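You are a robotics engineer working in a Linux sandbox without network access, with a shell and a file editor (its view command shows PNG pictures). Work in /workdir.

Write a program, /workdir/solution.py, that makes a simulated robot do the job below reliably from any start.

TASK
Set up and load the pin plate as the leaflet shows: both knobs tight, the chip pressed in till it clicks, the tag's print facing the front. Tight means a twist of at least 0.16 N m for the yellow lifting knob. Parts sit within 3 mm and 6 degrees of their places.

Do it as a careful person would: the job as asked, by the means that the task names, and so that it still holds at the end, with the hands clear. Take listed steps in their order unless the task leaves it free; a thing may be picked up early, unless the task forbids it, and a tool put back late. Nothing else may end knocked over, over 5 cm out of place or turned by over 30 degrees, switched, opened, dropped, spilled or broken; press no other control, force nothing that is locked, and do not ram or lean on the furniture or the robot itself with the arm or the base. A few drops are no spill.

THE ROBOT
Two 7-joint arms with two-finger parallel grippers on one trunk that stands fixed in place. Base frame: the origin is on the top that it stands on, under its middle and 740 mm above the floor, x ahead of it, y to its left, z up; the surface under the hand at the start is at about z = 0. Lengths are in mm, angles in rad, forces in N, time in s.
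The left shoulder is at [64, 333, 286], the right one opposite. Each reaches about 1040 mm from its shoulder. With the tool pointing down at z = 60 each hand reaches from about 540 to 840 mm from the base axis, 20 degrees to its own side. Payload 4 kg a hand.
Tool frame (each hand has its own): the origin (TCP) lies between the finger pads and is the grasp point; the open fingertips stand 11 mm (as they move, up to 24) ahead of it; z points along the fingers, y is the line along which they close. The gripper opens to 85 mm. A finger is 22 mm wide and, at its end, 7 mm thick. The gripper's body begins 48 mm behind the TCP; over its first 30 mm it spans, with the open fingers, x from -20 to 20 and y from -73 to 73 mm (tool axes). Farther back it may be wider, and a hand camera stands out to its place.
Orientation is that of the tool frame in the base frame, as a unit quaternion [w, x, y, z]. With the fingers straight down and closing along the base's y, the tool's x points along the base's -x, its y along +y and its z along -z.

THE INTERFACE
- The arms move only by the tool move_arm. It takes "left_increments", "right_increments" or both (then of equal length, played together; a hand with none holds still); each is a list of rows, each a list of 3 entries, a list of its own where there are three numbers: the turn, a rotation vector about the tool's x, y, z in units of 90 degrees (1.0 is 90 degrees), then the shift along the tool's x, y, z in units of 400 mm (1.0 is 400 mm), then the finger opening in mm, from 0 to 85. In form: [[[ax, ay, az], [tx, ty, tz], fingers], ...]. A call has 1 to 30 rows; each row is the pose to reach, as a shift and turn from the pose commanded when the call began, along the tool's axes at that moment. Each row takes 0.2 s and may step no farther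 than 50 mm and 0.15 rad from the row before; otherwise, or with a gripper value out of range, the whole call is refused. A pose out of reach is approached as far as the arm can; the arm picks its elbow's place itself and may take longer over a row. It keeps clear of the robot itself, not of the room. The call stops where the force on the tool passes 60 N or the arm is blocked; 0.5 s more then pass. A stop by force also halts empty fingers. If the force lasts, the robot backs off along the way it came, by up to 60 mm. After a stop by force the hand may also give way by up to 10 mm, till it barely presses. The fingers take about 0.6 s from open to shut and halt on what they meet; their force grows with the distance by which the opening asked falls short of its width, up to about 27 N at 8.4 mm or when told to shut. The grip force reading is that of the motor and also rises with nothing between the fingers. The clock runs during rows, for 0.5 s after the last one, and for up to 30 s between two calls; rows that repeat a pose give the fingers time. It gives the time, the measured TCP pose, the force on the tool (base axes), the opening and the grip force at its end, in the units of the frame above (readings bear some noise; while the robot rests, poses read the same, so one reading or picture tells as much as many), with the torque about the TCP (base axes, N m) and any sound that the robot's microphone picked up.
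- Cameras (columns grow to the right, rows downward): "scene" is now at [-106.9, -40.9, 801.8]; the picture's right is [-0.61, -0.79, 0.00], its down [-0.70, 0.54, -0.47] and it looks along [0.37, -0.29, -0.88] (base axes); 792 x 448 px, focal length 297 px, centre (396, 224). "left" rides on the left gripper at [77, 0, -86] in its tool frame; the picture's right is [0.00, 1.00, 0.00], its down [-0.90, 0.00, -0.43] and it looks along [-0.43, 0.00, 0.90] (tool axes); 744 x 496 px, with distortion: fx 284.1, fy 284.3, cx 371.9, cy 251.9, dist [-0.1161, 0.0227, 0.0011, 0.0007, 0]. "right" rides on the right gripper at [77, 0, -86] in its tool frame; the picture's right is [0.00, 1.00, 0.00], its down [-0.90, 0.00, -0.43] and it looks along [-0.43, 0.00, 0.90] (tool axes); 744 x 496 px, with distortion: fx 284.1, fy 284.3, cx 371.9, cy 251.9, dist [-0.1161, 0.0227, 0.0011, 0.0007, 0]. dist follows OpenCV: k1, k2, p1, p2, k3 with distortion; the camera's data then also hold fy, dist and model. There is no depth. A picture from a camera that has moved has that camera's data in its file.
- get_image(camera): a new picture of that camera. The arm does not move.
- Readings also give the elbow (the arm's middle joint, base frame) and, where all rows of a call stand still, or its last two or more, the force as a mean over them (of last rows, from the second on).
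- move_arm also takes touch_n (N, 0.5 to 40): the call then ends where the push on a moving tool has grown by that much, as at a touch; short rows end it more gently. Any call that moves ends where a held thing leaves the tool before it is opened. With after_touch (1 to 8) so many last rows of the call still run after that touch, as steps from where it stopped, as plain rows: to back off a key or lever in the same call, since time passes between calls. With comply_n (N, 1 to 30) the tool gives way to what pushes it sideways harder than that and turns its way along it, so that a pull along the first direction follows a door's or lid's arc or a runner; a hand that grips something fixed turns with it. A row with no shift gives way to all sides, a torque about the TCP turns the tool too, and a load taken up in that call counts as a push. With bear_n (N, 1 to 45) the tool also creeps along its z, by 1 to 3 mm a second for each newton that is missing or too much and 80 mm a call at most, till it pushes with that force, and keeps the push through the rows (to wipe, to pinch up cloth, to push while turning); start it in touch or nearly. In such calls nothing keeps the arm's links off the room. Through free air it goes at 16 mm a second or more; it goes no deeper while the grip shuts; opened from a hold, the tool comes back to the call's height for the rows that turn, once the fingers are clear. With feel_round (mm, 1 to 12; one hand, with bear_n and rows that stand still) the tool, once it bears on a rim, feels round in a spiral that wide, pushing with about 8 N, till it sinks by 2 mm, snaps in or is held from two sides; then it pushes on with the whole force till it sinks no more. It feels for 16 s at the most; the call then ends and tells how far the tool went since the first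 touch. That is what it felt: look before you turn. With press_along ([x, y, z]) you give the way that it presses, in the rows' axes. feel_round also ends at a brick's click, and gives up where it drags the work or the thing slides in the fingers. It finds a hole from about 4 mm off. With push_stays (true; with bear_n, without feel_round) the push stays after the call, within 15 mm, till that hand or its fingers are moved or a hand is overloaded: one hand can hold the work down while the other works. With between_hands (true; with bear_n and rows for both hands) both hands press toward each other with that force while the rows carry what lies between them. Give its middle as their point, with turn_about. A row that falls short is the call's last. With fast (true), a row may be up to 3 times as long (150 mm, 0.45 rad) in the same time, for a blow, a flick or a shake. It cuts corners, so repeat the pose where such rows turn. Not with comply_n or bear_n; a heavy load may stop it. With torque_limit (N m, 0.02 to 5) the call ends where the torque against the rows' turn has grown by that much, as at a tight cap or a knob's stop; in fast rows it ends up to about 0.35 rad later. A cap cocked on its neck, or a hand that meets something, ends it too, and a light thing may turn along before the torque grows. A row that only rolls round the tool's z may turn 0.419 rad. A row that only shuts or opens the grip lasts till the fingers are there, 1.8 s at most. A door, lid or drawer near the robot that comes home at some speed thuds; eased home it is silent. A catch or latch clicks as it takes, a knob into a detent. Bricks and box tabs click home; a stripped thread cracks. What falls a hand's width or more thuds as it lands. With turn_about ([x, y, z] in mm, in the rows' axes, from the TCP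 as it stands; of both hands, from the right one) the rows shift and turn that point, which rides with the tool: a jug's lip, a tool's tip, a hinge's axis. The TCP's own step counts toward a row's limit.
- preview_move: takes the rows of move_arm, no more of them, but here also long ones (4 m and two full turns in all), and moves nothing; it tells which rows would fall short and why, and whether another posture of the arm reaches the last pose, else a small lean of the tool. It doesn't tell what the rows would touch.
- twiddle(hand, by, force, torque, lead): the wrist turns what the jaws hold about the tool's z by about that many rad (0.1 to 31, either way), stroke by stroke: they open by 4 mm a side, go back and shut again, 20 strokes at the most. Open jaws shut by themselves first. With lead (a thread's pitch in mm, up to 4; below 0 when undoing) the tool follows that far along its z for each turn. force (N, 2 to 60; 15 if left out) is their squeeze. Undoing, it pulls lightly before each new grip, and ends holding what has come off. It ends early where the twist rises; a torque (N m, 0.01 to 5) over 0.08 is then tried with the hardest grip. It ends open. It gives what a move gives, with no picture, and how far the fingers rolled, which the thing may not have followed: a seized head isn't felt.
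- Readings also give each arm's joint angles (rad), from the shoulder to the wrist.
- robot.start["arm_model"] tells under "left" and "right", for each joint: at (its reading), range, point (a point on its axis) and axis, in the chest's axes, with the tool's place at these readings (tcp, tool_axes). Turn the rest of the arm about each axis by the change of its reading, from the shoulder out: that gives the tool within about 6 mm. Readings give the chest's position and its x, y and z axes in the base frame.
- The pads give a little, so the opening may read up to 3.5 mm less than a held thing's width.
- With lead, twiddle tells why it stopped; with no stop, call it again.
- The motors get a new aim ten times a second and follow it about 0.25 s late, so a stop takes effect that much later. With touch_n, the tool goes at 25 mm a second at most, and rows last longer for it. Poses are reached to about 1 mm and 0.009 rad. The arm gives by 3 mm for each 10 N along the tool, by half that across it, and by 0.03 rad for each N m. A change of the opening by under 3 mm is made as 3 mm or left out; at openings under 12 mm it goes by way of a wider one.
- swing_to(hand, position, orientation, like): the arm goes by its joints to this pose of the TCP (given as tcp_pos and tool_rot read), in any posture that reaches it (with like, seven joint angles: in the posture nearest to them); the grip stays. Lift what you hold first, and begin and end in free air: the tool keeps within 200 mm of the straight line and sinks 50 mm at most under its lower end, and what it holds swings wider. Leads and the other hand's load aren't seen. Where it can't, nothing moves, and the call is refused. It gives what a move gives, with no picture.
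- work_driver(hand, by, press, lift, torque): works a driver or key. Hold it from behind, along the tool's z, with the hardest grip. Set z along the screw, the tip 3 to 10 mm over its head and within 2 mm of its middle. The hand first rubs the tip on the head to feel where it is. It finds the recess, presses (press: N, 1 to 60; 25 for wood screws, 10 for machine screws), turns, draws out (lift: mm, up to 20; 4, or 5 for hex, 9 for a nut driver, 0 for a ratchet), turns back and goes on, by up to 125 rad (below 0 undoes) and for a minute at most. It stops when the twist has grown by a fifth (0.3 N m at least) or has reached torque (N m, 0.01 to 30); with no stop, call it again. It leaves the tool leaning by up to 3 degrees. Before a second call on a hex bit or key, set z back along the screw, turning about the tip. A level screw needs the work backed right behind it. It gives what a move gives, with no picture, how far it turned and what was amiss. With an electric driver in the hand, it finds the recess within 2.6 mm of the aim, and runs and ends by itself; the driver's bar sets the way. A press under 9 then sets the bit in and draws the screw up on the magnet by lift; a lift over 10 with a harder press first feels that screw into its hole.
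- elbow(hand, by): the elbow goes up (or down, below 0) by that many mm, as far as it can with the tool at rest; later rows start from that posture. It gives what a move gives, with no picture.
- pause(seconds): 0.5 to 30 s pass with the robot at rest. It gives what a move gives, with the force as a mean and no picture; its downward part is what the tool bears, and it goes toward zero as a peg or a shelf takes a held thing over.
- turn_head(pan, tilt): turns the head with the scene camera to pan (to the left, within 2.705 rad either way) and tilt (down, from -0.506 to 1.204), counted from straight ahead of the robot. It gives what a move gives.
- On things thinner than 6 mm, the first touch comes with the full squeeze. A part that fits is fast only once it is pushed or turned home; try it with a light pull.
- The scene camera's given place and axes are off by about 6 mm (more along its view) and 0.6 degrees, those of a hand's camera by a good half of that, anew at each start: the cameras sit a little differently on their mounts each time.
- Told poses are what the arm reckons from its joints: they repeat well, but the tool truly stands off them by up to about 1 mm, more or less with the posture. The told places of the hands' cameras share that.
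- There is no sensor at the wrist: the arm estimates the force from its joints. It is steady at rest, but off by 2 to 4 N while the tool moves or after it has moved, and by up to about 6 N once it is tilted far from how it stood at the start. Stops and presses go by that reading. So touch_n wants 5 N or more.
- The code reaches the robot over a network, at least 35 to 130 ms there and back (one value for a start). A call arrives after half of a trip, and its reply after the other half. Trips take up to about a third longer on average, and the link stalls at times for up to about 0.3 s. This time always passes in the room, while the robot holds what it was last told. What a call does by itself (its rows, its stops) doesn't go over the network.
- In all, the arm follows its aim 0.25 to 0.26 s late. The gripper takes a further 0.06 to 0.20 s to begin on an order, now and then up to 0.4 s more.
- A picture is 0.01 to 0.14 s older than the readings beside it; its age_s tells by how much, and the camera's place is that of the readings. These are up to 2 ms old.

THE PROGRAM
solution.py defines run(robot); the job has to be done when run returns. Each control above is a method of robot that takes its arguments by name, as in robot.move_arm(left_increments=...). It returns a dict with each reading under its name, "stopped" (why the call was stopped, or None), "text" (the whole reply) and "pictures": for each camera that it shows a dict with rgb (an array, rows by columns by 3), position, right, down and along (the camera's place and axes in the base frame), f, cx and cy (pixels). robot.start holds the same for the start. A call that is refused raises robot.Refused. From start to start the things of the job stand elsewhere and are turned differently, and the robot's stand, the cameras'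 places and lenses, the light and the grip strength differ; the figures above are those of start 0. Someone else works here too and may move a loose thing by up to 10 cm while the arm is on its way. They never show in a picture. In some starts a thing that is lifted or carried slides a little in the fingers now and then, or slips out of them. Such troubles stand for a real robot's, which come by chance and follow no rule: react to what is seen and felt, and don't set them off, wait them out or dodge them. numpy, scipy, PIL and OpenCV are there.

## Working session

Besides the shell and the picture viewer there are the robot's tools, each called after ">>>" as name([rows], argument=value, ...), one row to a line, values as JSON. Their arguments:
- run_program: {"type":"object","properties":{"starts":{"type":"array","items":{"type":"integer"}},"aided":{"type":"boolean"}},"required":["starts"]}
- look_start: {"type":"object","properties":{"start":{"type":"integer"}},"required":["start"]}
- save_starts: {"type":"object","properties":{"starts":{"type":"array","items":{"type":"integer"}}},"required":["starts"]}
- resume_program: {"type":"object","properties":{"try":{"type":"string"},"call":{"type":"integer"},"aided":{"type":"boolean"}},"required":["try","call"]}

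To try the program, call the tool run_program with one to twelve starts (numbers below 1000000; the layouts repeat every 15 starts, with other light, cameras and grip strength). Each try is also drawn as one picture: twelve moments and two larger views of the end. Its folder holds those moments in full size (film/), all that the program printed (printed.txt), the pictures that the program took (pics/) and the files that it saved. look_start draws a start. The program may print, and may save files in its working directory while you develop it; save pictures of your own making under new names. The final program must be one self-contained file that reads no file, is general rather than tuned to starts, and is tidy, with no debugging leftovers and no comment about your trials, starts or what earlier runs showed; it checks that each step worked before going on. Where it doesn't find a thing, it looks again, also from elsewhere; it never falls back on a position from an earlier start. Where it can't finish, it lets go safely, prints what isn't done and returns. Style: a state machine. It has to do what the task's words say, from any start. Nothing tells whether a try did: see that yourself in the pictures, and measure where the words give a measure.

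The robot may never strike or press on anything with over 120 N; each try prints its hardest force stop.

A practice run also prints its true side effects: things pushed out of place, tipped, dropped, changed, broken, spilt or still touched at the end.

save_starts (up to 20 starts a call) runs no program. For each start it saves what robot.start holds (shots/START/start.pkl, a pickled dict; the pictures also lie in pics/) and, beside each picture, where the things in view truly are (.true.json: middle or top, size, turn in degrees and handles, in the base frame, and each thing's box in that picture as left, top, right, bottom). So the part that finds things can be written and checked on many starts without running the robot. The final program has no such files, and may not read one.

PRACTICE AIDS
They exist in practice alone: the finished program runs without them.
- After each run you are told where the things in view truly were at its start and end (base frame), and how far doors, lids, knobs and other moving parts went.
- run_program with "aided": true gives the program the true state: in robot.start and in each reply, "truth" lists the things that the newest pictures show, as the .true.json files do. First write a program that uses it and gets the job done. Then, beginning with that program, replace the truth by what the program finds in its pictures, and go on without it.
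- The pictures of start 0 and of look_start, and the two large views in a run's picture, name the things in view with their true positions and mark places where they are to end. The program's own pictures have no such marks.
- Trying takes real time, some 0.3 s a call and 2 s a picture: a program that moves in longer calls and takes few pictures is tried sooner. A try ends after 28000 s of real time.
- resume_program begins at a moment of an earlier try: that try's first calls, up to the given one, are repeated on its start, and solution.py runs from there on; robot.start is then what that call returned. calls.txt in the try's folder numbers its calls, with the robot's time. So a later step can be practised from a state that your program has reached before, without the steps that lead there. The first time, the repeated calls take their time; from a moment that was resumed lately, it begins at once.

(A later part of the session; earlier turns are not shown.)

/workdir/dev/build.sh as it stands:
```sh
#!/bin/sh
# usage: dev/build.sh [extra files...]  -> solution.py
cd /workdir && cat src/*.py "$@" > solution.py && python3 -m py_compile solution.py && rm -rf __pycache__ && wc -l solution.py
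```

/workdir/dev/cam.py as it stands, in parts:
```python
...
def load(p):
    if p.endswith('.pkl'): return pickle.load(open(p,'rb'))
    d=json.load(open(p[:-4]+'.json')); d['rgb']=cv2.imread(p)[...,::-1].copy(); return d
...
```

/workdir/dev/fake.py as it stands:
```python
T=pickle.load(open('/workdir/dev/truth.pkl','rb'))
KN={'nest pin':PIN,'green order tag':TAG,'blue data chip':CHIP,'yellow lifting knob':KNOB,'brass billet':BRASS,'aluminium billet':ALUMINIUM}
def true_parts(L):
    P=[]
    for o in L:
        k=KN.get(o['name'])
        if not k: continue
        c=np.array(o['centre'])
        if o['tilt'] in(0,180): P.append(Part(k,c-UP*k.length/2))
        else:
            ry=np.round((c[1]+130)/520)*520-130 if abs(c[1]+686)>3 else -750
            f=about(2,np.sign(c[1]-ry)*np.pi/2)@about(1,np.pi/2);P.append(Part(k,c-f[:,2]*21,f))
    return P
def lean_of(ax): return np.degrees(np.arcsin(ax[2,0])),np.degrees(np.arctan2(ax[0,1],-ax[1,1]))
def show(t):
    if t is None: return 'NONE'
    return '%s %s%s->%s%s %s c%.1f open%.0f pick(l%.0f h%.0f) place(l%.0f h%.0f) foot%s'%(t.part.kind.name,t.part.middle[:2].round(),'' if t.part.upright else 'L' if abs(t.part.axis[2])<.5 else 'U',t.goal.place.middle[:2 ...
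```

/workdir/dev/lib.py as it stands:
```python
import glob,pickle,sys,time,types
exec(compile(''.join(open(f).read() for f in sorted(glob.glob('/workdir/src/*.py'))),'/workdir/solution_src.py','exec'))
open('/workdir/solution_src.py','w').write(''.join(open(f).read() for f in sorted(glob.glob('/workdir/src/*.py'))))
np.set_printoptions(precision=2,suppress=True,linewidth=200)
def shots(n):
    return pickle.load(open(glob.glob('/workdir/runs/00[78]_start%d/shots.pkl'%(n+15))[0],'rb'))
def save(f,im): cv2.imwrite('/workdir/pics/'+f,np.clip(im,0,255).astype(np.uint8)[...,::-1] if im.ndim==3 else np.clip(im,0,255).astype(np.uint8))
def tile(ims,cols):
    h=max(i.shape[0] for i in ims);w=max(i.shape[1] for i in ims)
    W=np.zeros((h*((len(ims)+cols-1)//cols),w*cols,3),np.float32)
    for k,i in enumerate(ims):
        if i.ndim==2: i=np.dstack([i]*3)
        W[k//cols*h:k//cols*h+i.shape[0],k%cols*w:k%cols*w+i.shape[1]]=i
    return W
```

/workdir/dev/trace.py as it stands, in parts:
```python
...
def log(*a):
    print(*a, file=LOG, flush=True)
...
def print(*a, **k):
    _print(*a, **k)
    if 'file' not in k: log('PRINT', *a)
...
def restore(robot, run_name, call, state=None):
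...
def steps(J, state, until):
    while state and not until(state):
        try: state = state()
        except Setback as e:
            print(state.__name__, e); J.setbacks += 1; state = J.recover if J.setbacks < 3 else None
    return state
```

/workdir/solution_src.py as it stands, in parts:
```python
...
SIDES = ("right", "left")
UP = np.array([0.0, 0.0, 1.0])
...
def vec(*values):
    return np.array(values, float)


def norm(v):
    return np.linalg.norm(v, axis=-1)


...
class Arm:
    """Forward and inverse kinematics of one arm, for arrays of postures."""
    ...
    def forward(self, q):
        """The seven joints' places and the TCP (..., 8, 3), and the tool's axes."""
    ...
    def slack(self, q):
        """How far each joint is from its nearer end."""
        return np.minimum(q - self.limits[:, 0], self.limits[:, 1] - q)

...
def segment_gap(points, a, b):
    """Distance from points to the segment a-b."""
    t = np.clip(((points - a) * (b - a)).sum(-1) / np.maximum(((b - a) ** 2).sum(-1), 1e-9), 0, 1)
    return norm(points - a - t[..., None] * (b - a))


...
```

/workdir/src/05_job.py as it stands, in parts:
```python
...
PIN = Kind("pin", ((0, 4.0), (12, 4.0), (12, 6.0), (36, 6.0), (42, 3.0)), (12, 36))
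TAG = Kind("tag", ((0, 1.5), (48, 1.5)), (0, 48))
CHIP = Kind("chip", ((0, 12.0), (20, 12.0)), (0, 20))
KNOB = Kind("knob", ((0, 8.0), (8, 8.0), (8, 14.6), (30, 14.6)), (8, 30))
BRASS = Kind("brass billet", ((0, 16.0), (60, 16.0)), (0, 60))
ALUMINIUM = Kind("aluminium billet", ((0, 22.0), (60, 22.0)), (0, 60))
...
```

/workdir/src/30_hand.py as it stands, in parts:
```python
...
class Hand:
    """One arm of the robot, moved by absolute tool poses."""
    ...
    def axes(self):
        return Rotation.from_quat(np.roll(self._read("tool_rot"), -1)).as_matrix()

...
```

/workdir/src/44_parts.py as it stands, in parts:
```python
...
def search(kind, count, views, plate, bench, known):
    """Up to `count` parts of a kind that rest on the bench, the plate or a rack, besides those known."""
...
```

```bash
cd /workdir && ls runs/020_start47/state00*; ls runs/020_start45/state04*; ls runs/020_start54/state00*; cat > dev/x6.py <<'EOF'
_swing=Hand.swing
class Stop(BaseException): pass
def swing(self,q):
    try: _swing(self,q)
    except Setback as e:
        if 'refused' not in str(e): raise
        a=self.joints;Q=np.linspace(a,q,21);P=self.arm.forward(Q)[0][:,7]
        log('REFUSED',a,q,'dev',segment_gap(P,P[0],P[-1]).max(),'sink',min(P[0,2],P[-1,2])-P[:,2].min(),'slack',self.arm.slack(q),P[0],P[-1])
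        for t in (0.75,0.5,0.25,0.1):
            try:
                _swing(self,a+t*(q-a));log('ok',t,self.joints,a+t*(q-a));break
            except Setback as e: log('no',t,e)
        for t2 in np.arange(t+0.125,1.1,0.125):
            t2=min(t2,1)
            try:
                _swing(self,a+t2*(q-a));log('ok',t2,self.joints,a+t2*(q-a))
            except Setback as e: log('no',t2,e);break
        raise Stop
Hand.swing=swing
def run(robot):
    J=restore(robot,*ARGS)
    try: steps(J,J.choose,lambda s: s==J.seat)
    except Stop: pass
ARGS=('020_start47',21)
EOF
grep -n "CHOOSE" -B3 runs/020_start47/log.txt | head -5 | cut -c1-100
```

```text
runs/020_start47/state0022.pkl
runs/020_start47/state0063.pkl
runs/020_start47/state0083.pkl
runs/020_start45/state0406.pkl
runs/020_start45/state0434.pkl
runs/020_start45/state0451.pkl
runs/020_start45/state0492.pkl
runs/020_start54/state0022.pkl
runs/020_start54/state0050.pkl
runs/020_start54/state0073.pkl
runs/020_start54/state0092.pkl
25-  plate Plate(origin=array([ 200.75, -389.04,    0.27]), yaw=np.float64(0.00026855310335287036)) 
26-  parts [('pin', [215, -667, 25], 1), ('pin', [251, -667, 25], 1), ('pin', [251, -631, 25], 1), (
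27-  done [0, 0, 0, 0, 0, 0, 0, 0, 0, 0, 0, 0, 0, 0, 0, 0, 0, 0, 0, 0] cpu 13.3
28:CHOOSE
--
```

```bash
cd /workdir && sed -i "s/ARGS=.*/ARGS=('020_start47',22)/" dev/x6.py && dev/build.sh dev/trace.py dev/x6.py
```

```text
1879 solution.py
```

>>> resume_program(try="020_start47", call=22)

```text
start 47: the program ran to its end; ended at 68 s after 16 calls; force stops 0; side effects: nest pin8 is still touched; picture: runs/021_start47/film.png
truly, at the start (base frame, mm): nest pin middle [286.0, -668.0, 25.0], turned 90.0 degrees; nest pin middle [286.0, -632.0, 25.0], turned 90.0 degrees; nest pin middle [250.0, -668.0, 25.0], turned 90.0 degrees; nest pin middle [286.0, -148.0, 25.0], turned 90.0 degrees; nest pin middle [286.0, -112.0, 25.0], turned 90.0 degrees; nest pin middle [250.0, -148.0, 25.0], turned 90.0 degrees; nest pin middle [250.0, -632.0, 25.0], turned 90.0 degrees; nest pin middle [214.0, -668.0, 25.0], turned 90.0 degrees; nest pin middle [207.0, -594.0, 6.0], turned 5.0 degrees; nest pin middle [250.0, -112.0, 25.0], turned 90.0 degrees; nest pin middle [214.0, -148.0, 25.0], turned 90.0 degrees; nest pin middle [214.0, -112.0, 25.0], turned 90.0 degrees; brass billet middle [47.0, -774.0, 30.0], turned 32.0 degrees; aluminium billet middle [31.0, -107.0, 30.0], turned 83.0 degrees; aluminium billet middle [317.0, -537.0, 30.0], turned 56.0 degrees; brass billet middle [110.0, -203.0, 30.0], turned 72.0 degrees
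truly, at the end (base frame, mm): nest pin middle [286.0, -668.0, 25.0], turned 90.0 degrees; nest pin middle [286.0, -632.0, 25.0], turned 90.0 degrees; nest pin middle [250.0, -668.0, 25.0], turned 90.0 degrees; nest pin middle [286.0, -148.0, 25.0], turned 90.0 degrees; nest pin middle [286.0, -112.0, 25.0], turned 90.0 degrees; nest pin middle [250.0, -148.0, 25.0], turned 90.0 degrees; nest pin middle [250.0, -632.0, 25.0], turned 90.0 degrees; nest pin middle [214.0, -668.0, 25.0], turned 90.0 degrees; nest pin middle [327.0, -442.0, 149.0], turned 48.0 degrees; nest pin middle [250.0, -112.0, 25.0], turned 90.0 degrees; nest pin middle [214.0, -148.0, 25.0], turned 90.0 degrees; nest pin middle [214.0, -112.0, 25.0], turned 90.0 degrees; brass billet middle [47.0, -774.0, 30.0], turned 32.0 degrees; aluminium billet middle [31.0, -107.0, 30.0], turned 83.0 degrees; aluminium billet middle [317.0, -537.0, 30.0], turned 56.0 degrees; brass billet middle [110.0, -203.0, 30.0], turned 72.0 degrees
```

```bash
cd /workdir && d=$(ls -d runs/* | tail -1); grep -A30 "^CARRY" $d/log.txt | cut -c1-260
```

```text
CARRY
    34 t63 swing l   pos [ 331.4 -541.1  112.3] F [ 1.4  0.4 -0.1] T [-0.06  0.11 -0.04] op 12.0 gf 27.6 q [ 1.22  1.23 -0.13  0.67  0.17  0.47 -0.02]  
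REFUSED [ 1.22  1.23 -0.13  0.67  0.17  0.47 -0.02] [ 1.01  1.13 -0.06  0.57 -0.51  1.13 -0.85] dev 31.549824098380125 sink 1.1711591340331324 slack [2.04 1.07 2.99 0.54 2.54 0.92 2.2 ] [ 331.59 -540.88  112.71] [ 334.18 -426.41  173.21]
    35 t66 swing l   pos [ 346.8 -448.9  140.5] F [ 1.6 -0.2 -1. ] T [-0.08  0.25 -0.01] op 12.0 gf 27.6 q [ 1.07  1.16 -0.08  0.59 -0.34  0.97 -0.65]  
ok 0.75 [ 1.07  1.16 -0.08  0.59 -0.34  0.97 -0.65] [ 1.07  1.16 -0.08  0.6  -0.34  0.96 -0.64]
    36 t67 swing l   pos [ 341.7 -437.5  155.3] F [1.3 0.5 0.6] T [0.02 0.16 0.12] op 12.0 gf 27.9 q [ 1.03  1.15 -0.1   0.57 -0.39  1.05 -0.76]  
ok 0.875 [ 1.03  1.15 -0.1   0.57 -0.39  1.05 -0.76] [ 1.04  1.14 -0.07  0.59 -0.43  1.04 -0.75]
    37 t68 swing l   pos [ 333.7 -426.3  172.9] F [ 1.3 -0.3 -0.1] T [0.11 0.14 0.11] op 12.0 gf 27.8 q [ 1.01  1.13 -0.08  0.57 -0.5   1.13 -0.85]  
ok 1.0 [ 1.01  1.13 -0.08  0.57 -0.5   1.13 -0.85] [ 1.01  1.13 -0.06  0.57 -0.51  1.13 -0.85]
```

```bash
cd /workdir && cat > dev/t33.py <<'EOF'
exec(open('/workdir/dev/lib.py').read())
import re
st=pickle.load(open('/workdir/shots/0/start.pkl','rb'));A={s[0]:Arm(st,s) for s in SIDES}
def g(s,q): return A[s].forward(q)[1][2]
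a=vec(1.22,1.23,-0.13,0.67,0.17,0.47,-0.02);b=vec(1.01,1.13,-0.06,0.57,-0.51,1.13,-0.85)
for t in (.25,.5,.75,1): print(t,np.degrees(np.arccos(g('l',a)@g('l',a+t*(b-a)))),g('l',a+t*(b-a)))
R=[]
for f in sorted(glob.glob('/workdir/runs/020_*/log.txt')):
    last={};state=''
    for l in open(f):
        if l[0]!=' ' and not l.startswith('PRINT'): state=l.split()[0]
        m=re.match(r' +(\d+) t(\d+) (swing|move_) (.) .* q \[(.*?)\]',l)
        if m:
            q=np.array(m[5].split(),float);s=m[4]
            if state=='CARRY' and s in last:
                R.append((round(np.degrees(np.arccos(min(g(s,last[s])@g(s,q),1)))),f[-10:-8],m[1],np.abs(q-last[s]).max().round(2)))
            last[s]=q
print(sorted(R)[-14:])
EOF
python3 dev/t33.py
```

```text
0.25 17.487966318402687 [ 0.57  0.24 -0.79]
0.5 34.62658297498912 [ 0.34  0.44 -0.83]
0.75 51.08838535957453 [ 0.06  0.54 -0.84]
1 66.53157839396155 [-0.24  0.53 -0.81]
[(25, '57', '463', np.float64(0.43)), (34, '50', '34', np.float64(0.8)), (35, '57', '570', np.float64(0.53)), (41, '57', '442', np.float64(0.72)), (42, '50', '36', np.float64(0.6)), (44, '50', '35', np.float64(0.87)), (51, '57', '569', np.float64(0.76)), (56, '45', '504', np.float64(1.24)), (57, '57', '548', np.float64(1.22)), (58, '52', '53', np.float64(0.82)), (64, '54', '65', np.float64(1.73)), (68, '52', '52', np.float64(1.43)), (82, '45', '525', np.float64(1.13)), (84, '57', '441', np.float64(0.74))]
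```

```bash
cd /workdir && for s in 54 58; do echo "=== $s"; awk '/^FETCH/{l=$0} /PRINT thread/{print l; exit}' runs/020_start$s/log.txt;  grep -B17 -A9 "PRINT thread" runs/020_start$s/log.txt | grep -v "picture\|RECOVER\|CARRY\|LIFT" | cut -c1-150;  done; echo; grep -h -A4 "^THREAD" runs/020_*/log.txt | awk '/^THREAD/{n=0} {n++} n==2||n==3{printf "%s | ", $0; if(n==3) print ""}' | sed 's/ T \[[^]]*\]//g; s/  */ /g; s/move_//g; s/gf//g' | cut -c1-190
```

```text
=== 54
FETCH knob [  94.9 -214.6   15.2]->[ 200.3 -360.    35.2] left c4.1 open41 pick(l0 h30) place(l0 h45) foot[ 0.  0. 27.]
    307 t611 move_ l 10 {'touch_n': 10} pos [  95.4 -214.4   27.3] F [-0.2 -2.6  0.5] T [0.32 0.13 0.  ] op 41.6 gf 0.1 q [ 1.52  0.87  0.03  1.48 -0.
    308 t613 move_ l 2  pos [  95.4 -214.3   27.3] F [-0.2 -2.6  0.4] T [0.32 0.14 0.  ] op 30.0 gf 25.8 q   
    309 t615 move_ l 3  pos [  95.7 -214.2   43.2] F [-0.6 -2.6  1. ] T [ 0.4   0.09 -0.05] op 30.0 gf 26.2 q   
    310 t616 move_ l 3  pos [  95.6 -213.8  112.5] F [-1.6 -0.1 -0.2] T [-0.05 -0.15 -0.22] op 30.0 gf 25.9 q   
    311 t618 swing l   pos [ 255.5 -110.3  235.3] F [-0.5 -1.6  1.4] T [ 0.16 -0.05 -0.13] op 30.0 gf 26.2 q [ 1.35  0.63  0.29  1.24 -0.09  1.5  -2.1
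    312 t621 swing l   pos [ 200.1 -359.6  112.4] F [ 0.5 -3.2  1.5] T [ 0.44  0.25 -0.05] op 30.0 gf 25.9 q [ 1.37  1.18  0.01  0.47 -0.01  1.49 -2.1
SEAT
  bias [ 0.54  0.22 -0.08] at [ 200.27 -359.96   35.2 ]
    314 t622 move_ l 1  pos [ 200.3 -359.5  112.6] F [ 0.4 -3.2  1.5] T [ 0.44  0.25 -0.05] op 30.0 gf 26.1 q   
    315 t626 move_ l 17 {'touch_n': 8.0} pos [ 200.7 -359.2   54. ] F [-1.  -1.3  3.4] T [ 0.21 -0.07 -0.03] op 29.6 gf 26.2 q [ 1.37  1.22  0.02  0.5
THREAD
    316 t628 move_ l 4  pos [ 200.7 -360.5   53.9] F [ 0.4 -2.9  1.4] T [ 0.01 -0.09 -0.05] op 29.6 gf 25.8 q   
    317 t630 move_ l 3  pos [ 200.7 -360.5   53.9] F [ 0.9 -5.4 -3.9] T [-0.08 -0.11 -0.08] op 29.6 gf 26.6 q   
    318 t631 move_ l 3  pos [ 200.7 -360.5   53.9] F [-0.1 -4.5  1.3] T [ 0.06 -0.12 -0.08] op 29.6 gf 26.1 q   
PRINT thread: the knob has not caught its thread
    319 t632 move_ l 2  pos [ 200.7 -360.5   53.9] F [-0.1 -4.7  0.8] T [ 0.03 -0.12 -0.08] op 29.6 gf 25.9 q   
    320 t634 move_ l 7  pos [ 200.5 -360.5   54.3] F [ 1.  -3.1  2.1] T [ 0.19  0.12 -0.13] op 29.6 gf 26.1 q  stopped in row 7 (left hand): the arm w
PRINT recover: the left arm fell short: stopped in row 7 (left hand): the arm was blocked; the commanded pose is now the measured one
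    321 t635 move_ l 2  pos [ 200.5 -360.5   54.3] F [ 0.9 -2.6  2.6] T [ 0.19  0.11 -0.13] op 29.6 gf 25.8 q   stops so far: 1
    322 t638 move_ l 7  pos [ 200.4 -360.4   54.2] F [-1.1 -1.4  3.4] T [ 0.1  -0.09 -0.11] op 30.0 gf 25.1 q  stopped in row 7 (left hand): the arm w
PRINT recover: the left arm fell short: stopped in row 7 (left hand): the arm was blocked; the commanded pose is now the measured one
=== 58
FETCH knob [ 105.7 -193.5   14.7]->[ 200.  -260.7   34.7] left c2.1 open41 pick(l0 h-30) place(l0 h-0) foot[ 0.  0. 27.]
    259 t458 move_ l 10 {'touch_n': 10} pos [ 106.  -193.4   26.4] F [-0.7  0.2 -0.1] T [-0.21 -0.05  0.  ] op 41.6 gf 0.2 q [ 1.49  0.84  0.01  1.56 
    260 t459 move_ l 2  pos [ 106.  -193.5   26.6] F [-0.6  0.3 -0.1] T [-0.23 -0.04  0.01] op 30.1 gf 22.6 q   
    261 t460 move_ l 3  pos [ 106.1 -193.2   42.8] F [ 0.5 -0.4 -0.4] T [-0.13  0.01 -0.15] op 30.1 gf 22.7 q   
    262 t461 move_ l 3  pos [ 105.9 -193.6  113. ] F [-0.4 -0.2 -2.9] T [-0.04 -0.19 -0.26] op 30.1 gf 23.2 q   
    263 t463 swing l   pos [ 203.7 -232.3  129.6] F [-1.5 -0.5  1. ] T [-0.13 -0.09  0.08] op 30.1 gf 22.5 q [ 1.42  0.76  0.13  1.31 -0.02  1.03 -1.2
    264 t464 swing l   pos [ 200.3 -260.6  112. ] F [-0.7  0.3 -0.6] T [ 0.21 -0.01 -0.04] op 30.1 gf 23.3 q [ 1.34  0.88  0.    1.13 -0.01  1.13 -1.3
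SEAT
  bias [ 0.24 -0.02  0.21] at [ 199.96 -260.75   34.7 ]
    266 t465 move_ l 1  pos [ 200.1 -260.5  112.8] F [-0.4  0.  -0.2] T [ 0.25  0.01 -0.01] op 30.1 gf 23.2 q   
    267 t469 move_ l 17 {'touch_n': 8.0} pos [ 201.3 -259.9   53.3] F [ 1.8  1.2 -3.1] T [-0.14 -0.16 -0.01] op 30.1 gf 23.1 q [ 1.34  0.95  0.01  1.1
THREAD
    268 t471 move_ l 4  pos [ 200.3 -260.8   54.7] F [-0.8  1.7  0.7] T [-0.11 -0.09 -0.02] op 30.1 gf 22.8 q   
    269 t472 move_ l 3  pos [ 200.5 -261.1   59. ] F [ 0.8 -0.2 -1.8] T [ 0.1   0.14 -0.23] op 30.1 gf 22.6 q   
    270 t474 move_ l 3  pos [ 200.3 -261.    54. ] F [-1.7 -1.  -2.6] T [ 0.17 -0.24  0.  ] op 30.1 gf 23.0 q   
PRINT thread: the knob has not caught its thread
    271 t474 move_ l 2  pos [ 200.3 -261.    54. ] F [-2.3 -0.9 -3.3] T [ 0.15 -0.25  0.02] op 30.1 gf 22.9 q   
    272 t477 move_ l 7  pos [ 200.3 -260.4  115. ] F [ 0.   0.8 -0.4] T [-0.22  0.14 -0.09] op 30.1 gf 22.8 q   
    273 t481 swing l   pos [ 305.5 -307.6  173.3] F [-1.6 -1.   0. ] T [-0.11 -0.32 -0.1 ] op 30.1 gf 22.6 q [ 1.09  0.89 -0.26  0.94  0.22  1.15 -1.4
    274 t483 swing l   pos [ 199.9 -260.6  113. ] F [ 0.7 -0.4 -1. ] T [ 0.   -0.07 -0.16] op 30.1 gf 23.3 q [ 1.34  0.87  0.01  1.13 -0.01  1.14 -1.8
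SEAT
  bias [ 0.35 -0.01 -0.31] at [ 199.96 -260.75   34.7 ]

 290 t522  l 4 pos [ 200. -260.7 53. ] F [-4. -1.2 -2.2] op 29.2  41.6 q | 291 t523  l 3 pos [ 200. -260.7 53.1] F [-3. -3.3 -8. ] op 29.2  41.4 q | 
 558 t944  r 4 pos [ 200.2 -519.9 53. ] F [-2.7 -3.5 0.7] op 30.0  42.0 q | 559 t946  r 3 pos [ 200.2 -519.9 53. ] F [ -1.6 -4.6 -12.4] op 30.0  41.8 q | 
 407 t801  r 4 pos [ 199.8 -569.7 52.7] F [ 0.8 2.3 -0.2] op 29.6  42.7 q | 408 t802  r 3 pos [ 199.8 -569.7 52.7] F [ 0.3 1.6 -14.5] op 29.6  42.6 q | 
 537 t1003  l 4 pos [ 199.9 -311.3 52.8] F [-2.6 -2.2 -1.6] op 29.6  43.0 q | 538 t1004  l 3 pos [ 199.9 -311.3 52.8] F [-1.5 -5.1 -6.8] op 29.6  42.6 q | 
 268 t489  l 4 pos [ 200.1 -259.5 53.8] F [ 0.6 3.9 -1.2] op 30.0  32.5 q | 269 t490  l 3 pos [ 200.1 -259.5 53.8] F [ 2.3 1.9 -10.6] op 30.0  33.1 q | 
 271 t522  l 4 pos [ 200. -260.3 53.2] F [ 2.7 -1.8 -0.1] op 29.6  25.8 q | 272 t524  l 3 pos [ 200. -260.3 53.3] F [ 3.2 -4.4 -6.8] op 29.6  26.5 q | 
 458 t847  r 4 pos [ 200. -519.7 58.5] F [-1.7 -4.4 -0.6] op 29.6  25.6 q | 459 t848  r 3 pos [ 200. -519.7 58.5] F [ -0.2 -5.6 -15.1] op 29.6  25.9 q | 
 275 t530  l 4 pos [ 199.4 -261. 53.1] F [ 0.9 1.2 -2.7] op 29.7  40.5 q | 276 t531  l 3 pos [ 199.4 -261. 53.1] F [ 0.5 -1.9 -11.3] op 29.7  40.2 q | 
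 452 t805  r 4 pos [ 200.6 -520.2 53.4] F [3.3 3.3 1.7] op 29.7  40.0 q | 453 t806  r 3 pos [ 200.6 -520.2 53.4] F [ 3.7 1. -9.8] op 29.7  40.0 q | 
 316 t628  l 4 pos [ 200.7 -360.5 53.9] F [ 0.4 -2.9 1.4] op 29.6  25.8 q | 317 t630  l 3 pos [ 200.7 -360.5 53.9] F [ 0.9 -5.4 -3.9] op 29.6  26.6 q | 
 505 t948  r 4 pos [ 200.3 -619.5 52.8] F [ 0.7 2.7 -1.5] op 29.6  25.7 q stops so far: 4 | 506 t950  r 3 pos [ 200.3 -619.4 52.9] F [ 1.9 0.4 -14.3] op 29.6  26.0 q stops so far: 4 | 
 268 t483  l 4 pos [ 201.3 -259.5 52.8] F [ 6.6 -1.2 -1.2] op 30.1  33.9 q | 269 t484  l 3 pos [ 201.3 -259.5 52.9] F [ 6.3 -3.8 -7.4] op 30.1  33.7 q | 
 427 t743  r 4 pos [ 199.5 -519.2 53.5] F [ 3.3 0.9 -1.2] op 30.1  34.4 q | 428 t744  r 3 pos [ 199.5 -519.3 53.5] F [ 6.5 0.9 -14.3] op 30.1  34.1 q | 
 269 t487  l 4 pos [ 200. -259.4 53.1] F [ 0.7 3.2 -0.5] op 30.1  39.8 q | 270 t488  l 3 pos [ 200. -259.4 53.1] F [ 1.4 1.3 -9.5] op 30.1  39.8 q | 
 601 t982  r 4 pos [ 200.3 -519.2 53. ] F [ 3.8 -0.2 -0.6] op 30.1  40.1 q | 602 t983  r 3 pos [ 200.2 -519.2 53. ] F [ 4.5 -1.2 -11.2] op 30.1  39.9 q | 
 268 t471  l 4 pos [ 200.3 -260.8 54.7] F [-0.8 1.7 0.7] op 30.1  22.8 q | 269 t472  l 3 pos [ 200.5 -261.1 59. ] F [ 0.8 -0.2 -1.8] op 30.1  22.6 q | 
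 278 t490  l 4 pos [ 200.6 -260.6 53.6] F [-2.1 0.9 0.5] op 29.5  23.4 q | 279 t491  l 3 pos [ 200.6 -260.6 53.6] F [-1.9 -2.8 -9.8] op 29.5  22.3 q | 
 448 t759  r 4 pos [ 199.7 -520.6 57.9] F [2.5 4. 0.7] op 30.4  22.4 q | 449 t760  r 3 pos [ 199.7 -520.6 57.9] F [ 3.9 2.5 -12.4] op 30.4  22.6 q | 
```

```bash
cd /workdir && awk '/^FETCH tag/{f=1} f{print} /^FETCH knob/{if(f)exit}' runs/020_start46/log.txt | grep -v "picture\|RECOVER\|CARRY\|LIFT\|swing\|SEAT\|^  parts\|^  plate\|sighting pin" | sed 's/ q \[[^]]*\]//; s/stopped in row \([0-9]*\) (right hand): the force on the tool changed by as much as was asked.*/TOUCH \1/; s/  */ /g' | cut -c1-300 | head -32
```

```text
FETCH tag [ 169.6 -700.4 26.5]->[ 131.8 -562.4 30.5] right c1.2 open15 pick(l-11 h-90) place(l-11 h-90) foot[ 8. 0. 41.]
 278 t477 move_ r 2 pos [ 133.4 -694.5 334.1] F [ 3.3 0.6 -2.4] T [-0.03 0.56 -0.05] op 15.3 gf 0.0 q 
 sighted [ 169.75 -700.46 26.46] moved [ 0.19 -0.02 0. ] score 0.58 [('green order tag', [170.0, -700.0, 27.0], 0, 90.0)]
 281 t480 move_ r 2 pos [ 169.3 -700.3 82.2] F [ 1.4 -0.8 -0.5] T [0.05 0.2 0.13] op 15.3 gf 0.0 q 
 sighted [ 169.59 -700.43 26.46] moved [-0.16 0.04 0. ] score 0.64 [('green order tag', [170.0, -700.0, 27.0], 0, 90.0)]
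 283 t481 move_ r 1 pos [ 169.3 -700.2 82.3] F [ 1.3 -1. -0.4] T [0.09 0.21 0.13] op 15.3 gf 0.0 q 
 284 t483 move_ r 10 {'touch_n': 10} pos [ 169.3 -700.5 44. ] F [2.1 1.1 0.4] T [-0.18 0.35 0.07] op 15.3 gf 0.0 
 285 t485 move_ r 2 pos [ 169.5 -700.8 44. ] F [2.5 1.2 0.2] T [-0.19 0.4 0.09] op 3.1 gf 38.0 q 
 286 t486 move_ r 3 pos [ 169.6 -700.4 60.6] F [ 1.6 0.8 -2. ] T [-0.02 0.33 -0.03] op 3.1 gf 38.2 q 
 287 t487 move_ r 3 pos [ 169.8 -700.7 123.7] F [ 2.3 -0.7 -2.7] T [0.2 0.37 0.06] op 3.1 gf 37.9 q 
 bias [ 0. -0. 0.] at [ 131.83 -562.37 30.46]
 290 t490 move_ r 1 pos [ 131.5 -562.4 123. ] F [ 1. -0.7 -1. ] T [ 0.04 0.18 -0.03] op 3.1 gf 37.6 q 
 291 t494 move_ r 21 {'touch_n': 8.0} pos [ 132. -562.3 60.9] F [ 2.4 -1. 1.1] T [ 0.1 0.33 -0.14] op 3.1 gf 38.5 TOUCH 18
 292 t511 move_ r 2 {'bear_n': 12, 'feel_round': 4} pos [ 131.4 -563.3 60.9] F [2.7 4.7 4.2] T [ 0.18 0.16 -0.19] op 3.1 gf 37.6 the right tool went since the first touch: [-0.5, -1.1, 0.0]
PRINT seat: the tag does not go in
 293 t512 move_ r 2 pos [ 131.3 -563.3 60.9] F [2.6 4.6 4. ] T [ 0.17 0.19 -0.2 ] op 3.1 gf 38.3 q 
 294 t514 move_ r 7 pos [ 132.1 -565.5 123.5] F [ 2.5 0.1 -1.9] T [ 0.05 0.39 -0.07] op 3.1 gf 37.6 q 
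 bias [ 0. 0. -0.] at [ 131.83 -562.37 30.46]
 297 t516 move_ r 1 pos [ 131.9 -562.1 122.9] F [ 2. -0.8 -1.7] T [ 0.18 0.29 -0.01] op 3.1 gf 38.1 q 
 298 t520 move_ r 21 {'touch_n': 8.0} pos [ 131.8 -562.5 60.5] F [ 1.1 -0.9 0.1] T [ 0.11 0.28 -0.04] op 3.1 gf 37.4 TOUCH 18
 299 t526 move_ r 2 {'bear_n': 12, 'feel_round': 4} pos [ 130.1 -562.3 60.9] F [3.8 0.5 0.5] T [-0.01 0.42 -0.04] op 3.1 gf 37.8 stopped in row 2 (right hand): it sank and bears again, or is held from two sides; the commanded pose is now the measured one the right tool went since the first touch: [-
PRINT seat: the tag does not go in
 300 t526 move_ r 2 pos [ 130. -562.2 60.9] F [4.6 0.1 0.3] T [-0.03 0.42 -0.04] op 3.1 gf 38.1 q 
 301 t528 move_ r 7 pos [ 130. -562.4 125. ] F [ 1.6 0.2 -2.9] T [ 0.19 0.3 -0.07] op 3.1 gf 37.4 q 
 bias [ 0. 0. -0.] at [ 169.56 -700.44 26.46]
 304 t531 move_ r 1 pos [ 169.2 -700.5 123.2] F [ 2.7 -0.9 -0.1] T [0.11 0.41 0.06] op 3.1 gf 37.5 q 
 305 t536 move_ r 22 {'touch_n': 8.0} pos [ 169.7 -700.6 56.6] F [1.6 0.5 0.7] T [-0.03 0.34 -0.01] op 3.1 gf 38.0 TOUCH 19
 306 t553 move_ r 2 {'bear_n': 12, 'feel_round': 4} pos [ 169.4 -701.3 56.4] F [ 3.2 -0.5 6.7] T [0.33 0.32 0.04] op 3.1 gf 37.7 the right tool went since the first touch: [-0.2, -0.5, -0.1]
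PRINT seat: the tag does not go in
 307 t554 move_ r 2 pos [ 169.3 -701.3 56.4] F [ 3.2 -0.6 6.5] T [0.33 0.34 0.05] op 3.1 gf 37.8 q 
 308 t556 move_ r 7 pos [ 169. -700.9 121.5] F [ 1.1 -1.8 -1.6] T [ 0.37 0.21 -0.06] op 3.1 gf 37.9 q 
 bias [0. 0. 0.] at [ 169.56 -700.44 26.46]
```

```bash
cd /workdir && for s in 45 48; do echo "=== $s"; awk '/^FETCH/{l=$0} /PRINT release/{print l; exit}' runs/020_start$s/log.txt;  grep -B12 "PRINT release" runs/020_start$s/log.txt | grep -v "RECOVER\|CARRY\|LIFT" | sed 's/ q \[[^]]*\]//; s/  */ /g' | cut -c1-200;  done; grep -h "^  sighting" runs/020_*/log.txt | grep -v "\] $" | awk '{k=$2; for(i=1;i<=NF;i++) if($i=="score") print k, $(i+1)}' | sort -k2 -n | head -30 | tr '\n' ';'
```

```text
=== 45
FETCH pin [ 215.3 -631.8   24.9]->[ 140.9 -466.7   28.9] right c2.2 open24 pick(l45 h-150) place(l45 h-180) foot[-22.   0.  35.]
 111 t199 swing r pos [ 150.4 -466.6 121.8] F [-0.1 0.4 -0.5] T [-0.12 -0.17 0.28] op 12.0 gf 41.8 
SEAT
 112 t199 picture 27 right truth [('nest pin', [140.0, -417.0, 29.0], 0, 60.0), ('nest pin', [140.0, -467.0, 103.0], 0, 60.0)]
 bias [ 0. 0. -0.] at [ 140.92 -466.65 28.86]
 113 t200 move_ r 1 pos [ 150.3 -466.8 121.7] F [-0.1 0.5 -0.6] T [-0.13 -0.16 0.29] op 12.0 gf 41.7 q 
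 114 t205 move_ r 21 {'touch_n': 8.0} pos [ 149.7 -466.6 47.6] F [-0.2 -0.3 1.4] T [ 0.07 -0.19 0.3 ] op 12.0 gf 42.3 stopped in row 21 (right hand): the force on the tool changed by as much as was as
RELEASE
 115 t206 move_ r 2 pos [ 149.7 -466.6 47.5] F [-0.4 0. 0.8] T [ 0.06 -0.19 0.3 ] op 23.6 gf 0.1 q 
 116 t207 move_ r 3 pos [ 149.8 -466.4 67.4] F [-1.2 0.2 -0.7] T [ 0.01 -0.23 0.26] op 23.6 gf 0.0 q 
 117 t208 move_ r 2 pos [ 150.3 -467. 121.7] F [-0.3 0.1 -0.9] T [ 0.09 -0.07 0.04] op 23.6 gf 0.1 q 
 118 t208 picture 28 right truth [('nest pin', [140.0, -417.0, 29.0], 0, 60.0), ('nest pin', [140.0, -467.0, 29.0], 0, 60.0)]
 sighting pin [ 140.92 -466.65 28.86] score 0.26 [0.05 0.58 0. ] [('nest pin', [140.0, -467.0, 29.0], 0, 60.0)]
PRINT release: the pin did not stay where it was put
=== 48
FETCH pin [ 249.7 -667.3   24.7]->[ 139.4 -416.4   28.7] right c2.0 open24 pick(l45 h-165) place(l45 h165) foot[-22.   0.  35.]
 93 t177 swing r pos [ 147.9 -418.1 121.3] F [ 0.5 1.3 -1.6] T [0.01 0.41 0.3 ] op 12.1 gf 40.8 
SEAT
 94 t177 picture 23 right truth [('nest pin', [139.0, -416.0, 103.0], 0, 61.0)]
 bias [ 0.05 0.59 -0.33] at [ 139.44 -416.37 28.74]
 95 t178 move_ r 1 pos [ 148.4 -418.4 121.3] F [ 0.3 1.4 -1.3] T [0.02 0.35 0.28] op 12.1 gf 40.8 q 
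 96 t183 move_ r 21 {'touch_n': 8.0} pos [ 148.2 -419. 47.9] F [-1.7 -0.3 1. ] T [0.13 0.04 0.12] op 12.1 gf 41.4 stopped in row 21 (right hand): the force on the tool changed by as much as was asked;
RELEASE
 97 t184 move_ r 2 pos [ 148.9 -418.4 48. ] F [-1.6 0.6 0. ] T [0.1 0.06 0.06] op 23.6 gf 0.1 q 
 98 t185 move_ r 3 pos [ 148.8 -418. 67.6] F [-0.6 3.2 -3.7] T [-0.11 0.53 0.45] op 23.6 gf 0.0 q 
 99 t186 move_ r 2 pos [ 147.7 -419.1 121.4] F [ 0.6 0.7 -3.2] T [0.19 0.51 0.07] op 23.6 gf 0.2 q 
 100 t186 picture 24 right truth [('nest pin', [140.0, -417.0, 29.0], 0, 61.0)]
 sighting pin [ 139.44 -416.37 28.74] score 0.25 [-0.75 1.18 0. ] [('nest pin', [140.0, -417.0, 29.0], 0, 61.0)]
PRINT release: the pin did not stay where it was put
pin 0.25;pin 0.26;pin 0.27;pin 0.27;pin 0.28;pin 0.28;pin 0.28;pin 0.28;pin 0.28;pin 0.28;pin 0.28;pin 0.28;pin 0.29;pin 0.29;pin 0.29;pin 0.29;pin 0.29;pin 0.30;pin 0.30;pin 0.30;pin 0.30;pin 0.30;pin 0.31;pin 0.31;pin 0.31;pin 0.31;pin 0.31;pin 0.31;pin 0.31;pin 0.32;
```

```bash
cd /workdir && awk '/^FETCH tag/{f=1} f{print} /^FETCH knob/{if(f)exit}' runs/020_start46/log.txt | grep  "picture\|^FETCH\|^SURVEY\|^RELEASE\|sighting tag\|PRINT" | cut -c1-200 | head -20; python3 - <<'EOF'
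import pickle
for n in (59,60,61,62,63,64,65):
    s,p,h,t=pickle.load(open('/workdir/runs/020_start46/p%03d.pkl'%n,'rb'))
    t=t['things'] if isinstance(t,dict) else t
    print(n,h.pos,[o for o in t if 'tag' in o['name']])
EOF
```

```text
FETCH tag [ 169.6 -700.4   26.5]->[ 131.8 -562.4   30.5] right c1.2 open15 pick(l-11 h-90) place(l-11 h-90) foot[ 8.  0. 41.]
    280 t479 picture 61 right truth [('green order tag', [170.0, -700.0, 27.0], 0, 90.0)]
    282 t480 picture 62 right truth [('green order tag', [170.0, -700.0, 27.0], 0, 90.0)]
    289 t489 picture 63 right truth [('nest pin', [140.0, -517.0, 29.0], 0, 90.0)]
PRINT seat: the tag does not go in
    296 t515 picture 64 right truth [('nest pin', [140.0, -517.0, 29.0], 0, 90.0)]
PRINT seat: the tag does not go in
    303 t530 picture 65 right truth [('green order tag', [170.0, -700.0, 94.0], 0, 90.0)]
PRINT seat: the tag does not go in
    310 t557 picture 66 right truth [('green order tag', [170.0, -700.0, 93.0], 0, 90.0)]
PRINT seat: the tag does not go in
    317 t583 picture 67 right truth [('green order tag', [170.0, -700.0, 93.0], 0, 90.0)]
PRINT seat: the tag does not go in
SURVEY
    327 t616 picture 68 right truth []
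    329 t620 picture 69 right truth []
    331 t623 picture 70 right truth []
    333 t626 picture 71 right truth []
    335 t630 picture 72 right truth []
    337 t635 picture 73 right truth []
59 [ 264.9 -311.1  119. ] []
60 [ 264.9 -311.1  119.3] []
61 [ 169.7 -700.6  122.7] [{'name': 'green order tag', 'centre': [170.0, -700.0, 27.0], 'size': [50.0, 3.0, 48.0], 'yaw': 90.0, 'tilt': 0, 'foot_top_z': [3.0, 51.0]}]
62 [ 169.3 -700.3   82.2] [{'name': 'green order tag', 'centre': [170.0, -700.0, 27.0], 'size': [50.0, 3.0, 48.0], 'yaw': 90.0, 'tilt': 0, 'foot_top_z': [3.0, 51.0]}]
63 [ 131.4 -562.1  123.2] []
64 [ 131.8 -562.   122.8] []
65 [ 169.2 -700.1  122.9] [{'name': 'green order tag', 'centre': [170.0, -700.0, 94.0], 'size': [50.0, 3.0, 48.0], 'yaw': 90.0, 'tilt': 0, 'foot_top_z': [70.0, 118.0]}]
```

```bash
cd /workdir && cat > dev/t34.py <<'EOF'
exec(open('/workdir/dev/lib.py').read());exec(open('/workdir/dev/fake.py').read())
import re
def cases(pattern):
  for f in sorted(glob.glob('/workdir/runs/%s/log.txt'%pattern)):
    state='';fetch=None
    for l in open(f):
        if l[0]!=' ' and not l.startswith('PRINT'): state=l.split()[0]
        if l.startswith('FETCH'): fetch=l.strip()
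        m=re.match(r' +(\d+) t(\d+) picture (\d+)',l)
        if m and state=='SEAT':
            s,p,h,t=pickle.load(open(f[:-7]+'p%03d.pkl'%int(m[3]),'rb'))
            t=t['things'] if isinstance(t,dict) else t
            kind=[k for k in (PIN,TAG,CHIP,KNOB,BRASS,ALUMINIUM) if fetch.startswith('FETCH '+k.name)][0]
            foot=np.array(re.search(r'foot\[(.*?)\]',fetch)[1].split(),float)
            o=[o for o in t or [] if KN.get(o['name']) is kind and norm(np.array(o['centre'])-h.pos)<60 and o['centre'][2]>65]
            yield f,int(m[3]),fetch,kind,foot,s,p,h,o[0] if o else None
if __name__=='__main__' and len(sys.argv)>1:
  n=0
  for f,i,fetch,kind,foot,s,p,h,o in cases(sys.argv[1]):
    if o is None or 'lying' in fetch: continue
    n+=1
    d=np.array(o['centre'])-(h.pos+h.axes@foot+UP*kind.length/2)
    if norm(d)>2.6 or o['tilt'] not in(0,180): print(f[-14:-8],i,kind.name,d.round(1),o['tilt'],re.findall(r'\(l.*?\)',fetch))
  print(n)
EOF
python3 dev/t34.py '020_*'
```

```text
tart45 40 pin [ 0.3 -0.5 -0.2] 1 ['(l-22 h-60)', '(l-22 h-45)']
tart46 11 pin [ 0.9 -0.3  0.3] 1 ['(l56 h-135)', '(l56 h165)']
tart46 15 pin [-0.1 -0.4  0.3] 1 ['(l45 h-165)', '(l45 h180)']
tart46 65 tag [  0.8  -0.  -11.1] 0 ['(l-11 h-90)', '(l-11 h-90)']
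tart46 66 tag [  0.7   0.5 -11.7] 0 ['(l-11 h-90)', '(l-11 h-90)']
tart46 67 tag [  0.6   0.7 -11.8] 0 ['(l-11 h-90)', '(l-11 h-90)']
tart47 22 pin [-0.   0.1 -0.4] 1 ['(l56 h135)', '(l56 h-180)']
tart47 46 pin [-0.6 -0.3  0.4] 1 ['(l22 h75)', '(l22 h-180)']
tart47 50 pin [ 0.7 -0.3  0.2] 1 ['(l22 h15)', '(l22 h150)']
tart47 54 pin [ 0.1  0.2 -0.2] 1 ['(l11 h105)', '(l11 h135)']
tart47 58 pin [-0.8 -1.4 -0.3] 1 ['(l11 h-120)', '(l11 h-120)']
tart48 40 pin [ 0.4 -1.1 -1.7] 1 ['(l-22 h-15)', '(l-22 h-45)']
tart48 52 pin [-0.2 -0.6  0.2] 1 ['(l45 h-120)', '(l45 h-120)']
tart48 56 pin [ 0.2 -0.3  0.3] 1 ['(l11 h-135)', '(l11 h-120)']
tart48 83 pin [-0.  -0.6  1.1] 1 ['(l-11 h30)', '(l-11 h-15)']
tart49 11 pin [ 0.7 -0.4 -0.2] 1 ['(l56 h-150)', '(l56 h180)']
tart49 23 pin [ 0.7 -0.1  0.4] 1 ['(l45 h165)', '(l45 h150)']
tart49 47 pin [-0.4  0.4  0.1] 1 ['(l11 h-135)', '(l11 h-120)']
tart49 64 tag [ 0.1 -2.8  0.8] 0 ['(l-22 h-90)', '(l-22 h-90)']
tart50 27 pin [-1.5 -0.3  0.5] 1 ['(l45 h-150)', '(l45 h180)']
tart50 31 pin [-1.3 -0.3 -0.2] 1 ['(l34 h-165)', '(l34 h165)']
tart50 35 pin [ 0.1  0.5 -0.2] 1 ['(l0 h135)', '(l0 h135)']
tart50 47 pin [-0.2 -1.1  0.2] 1 ['(l11 h-135)', '(l11 h-120)']
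tart50 51 pin [ 0.1 -1.7 -0.9] 1 ['(l22 h-90)', '(l22 h-90)']
tart51 31 pin [ 0.  -0.8 -0.2] 1 ['(l-22 h-0)', '(l-22 h-30)']
tart51 47 pin [-0.9 -1.1 -0.1] 1 ['(l-11 h-90)', '(l-11 h15)']
tart51 55 pin [-1.2  0.7 -0.6] 1 ['(l-11 h-45)', '(l-11 h-60)']
tart51 93 brass billet [-1.3  1.2 -0.1] 1 ['(l-11 h-60)', '(l-11 h-60)']
tart52 15 pin [ 0.7  0.6 -0.8] 1 ['(l-34 h-90)', '(l56 h180)']
tart52 23 pin [-0.6  0.9 -3.7] 1 ['(l22 h-150)', '(l22 h-135)']
tart52 35 pin [-0.1 -0.3 -0.1] 1 ['(l-22 h-0)', '(l-22 h-30)']
tart54 22 pin [-0.1  0.8 -0.7] 1 ['(l34 h-85)', '(l-56 h-135)']
tart54 62 pin [ 1.3 -1.  -0.1] 1 ['(l-11 h60)', '(l-11 h-45)']
tart54 70 pin [ 0.6 -0.8 -0.2] 1 ['(l-11 h30)', '(l-11 h-60)']
tart55 11 pin [ 1.3 -0.8  0.2] 1 ['(l56 h-150)', '(l56 h180)']
tart55 47 pin [1.1 1.1 0.2] 1 ['(l11 h-135)', '(l11 h-120)']
tart57 11 pin [ 0.6 -0.3  0.4] 1 ['(l56 h-150)', '(l56 h180)']
tart57 19 pin [ 0.4 -0.7 -0. ] 1 ['(l56 h-135)', '(l56 h150)']
tart57 23 pin [ 0.6 -0.3  0.6] 1 ['(l45 h-165)', '(l45 h150)']
tart57 27 pin [-0.1 -1.2  0.3] 1 ['(l22 h105)', '(l22 h120)']
tart57 43 pin [ 0.3 -0.4 -6.7] 1 ['(l45 h-120)', '(l45 h-120)']
tart57 47 pin [-0.5  0.4  0.1] 1 ['(l11 h-135)', '(l11 h-120)']
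tart57 51 pin [-0.3 -0.6  0.1] 1 ['(l22 h-90)', '(l22 h-90)']
tart57 106 brass billet [ 0.4 -0.1 -0.2] 1 ['(l45 h-120)', '(l45 h-165)']
tart58 15 pin [ 0.7 -0.3  0.9] 1 ['(l56 h-150)', '(l56 h180)']
tart58 23 pin [ 0.6 -0.5  0.2] 1 ['(l45 h-165)', '(l45 h165)']
183
```

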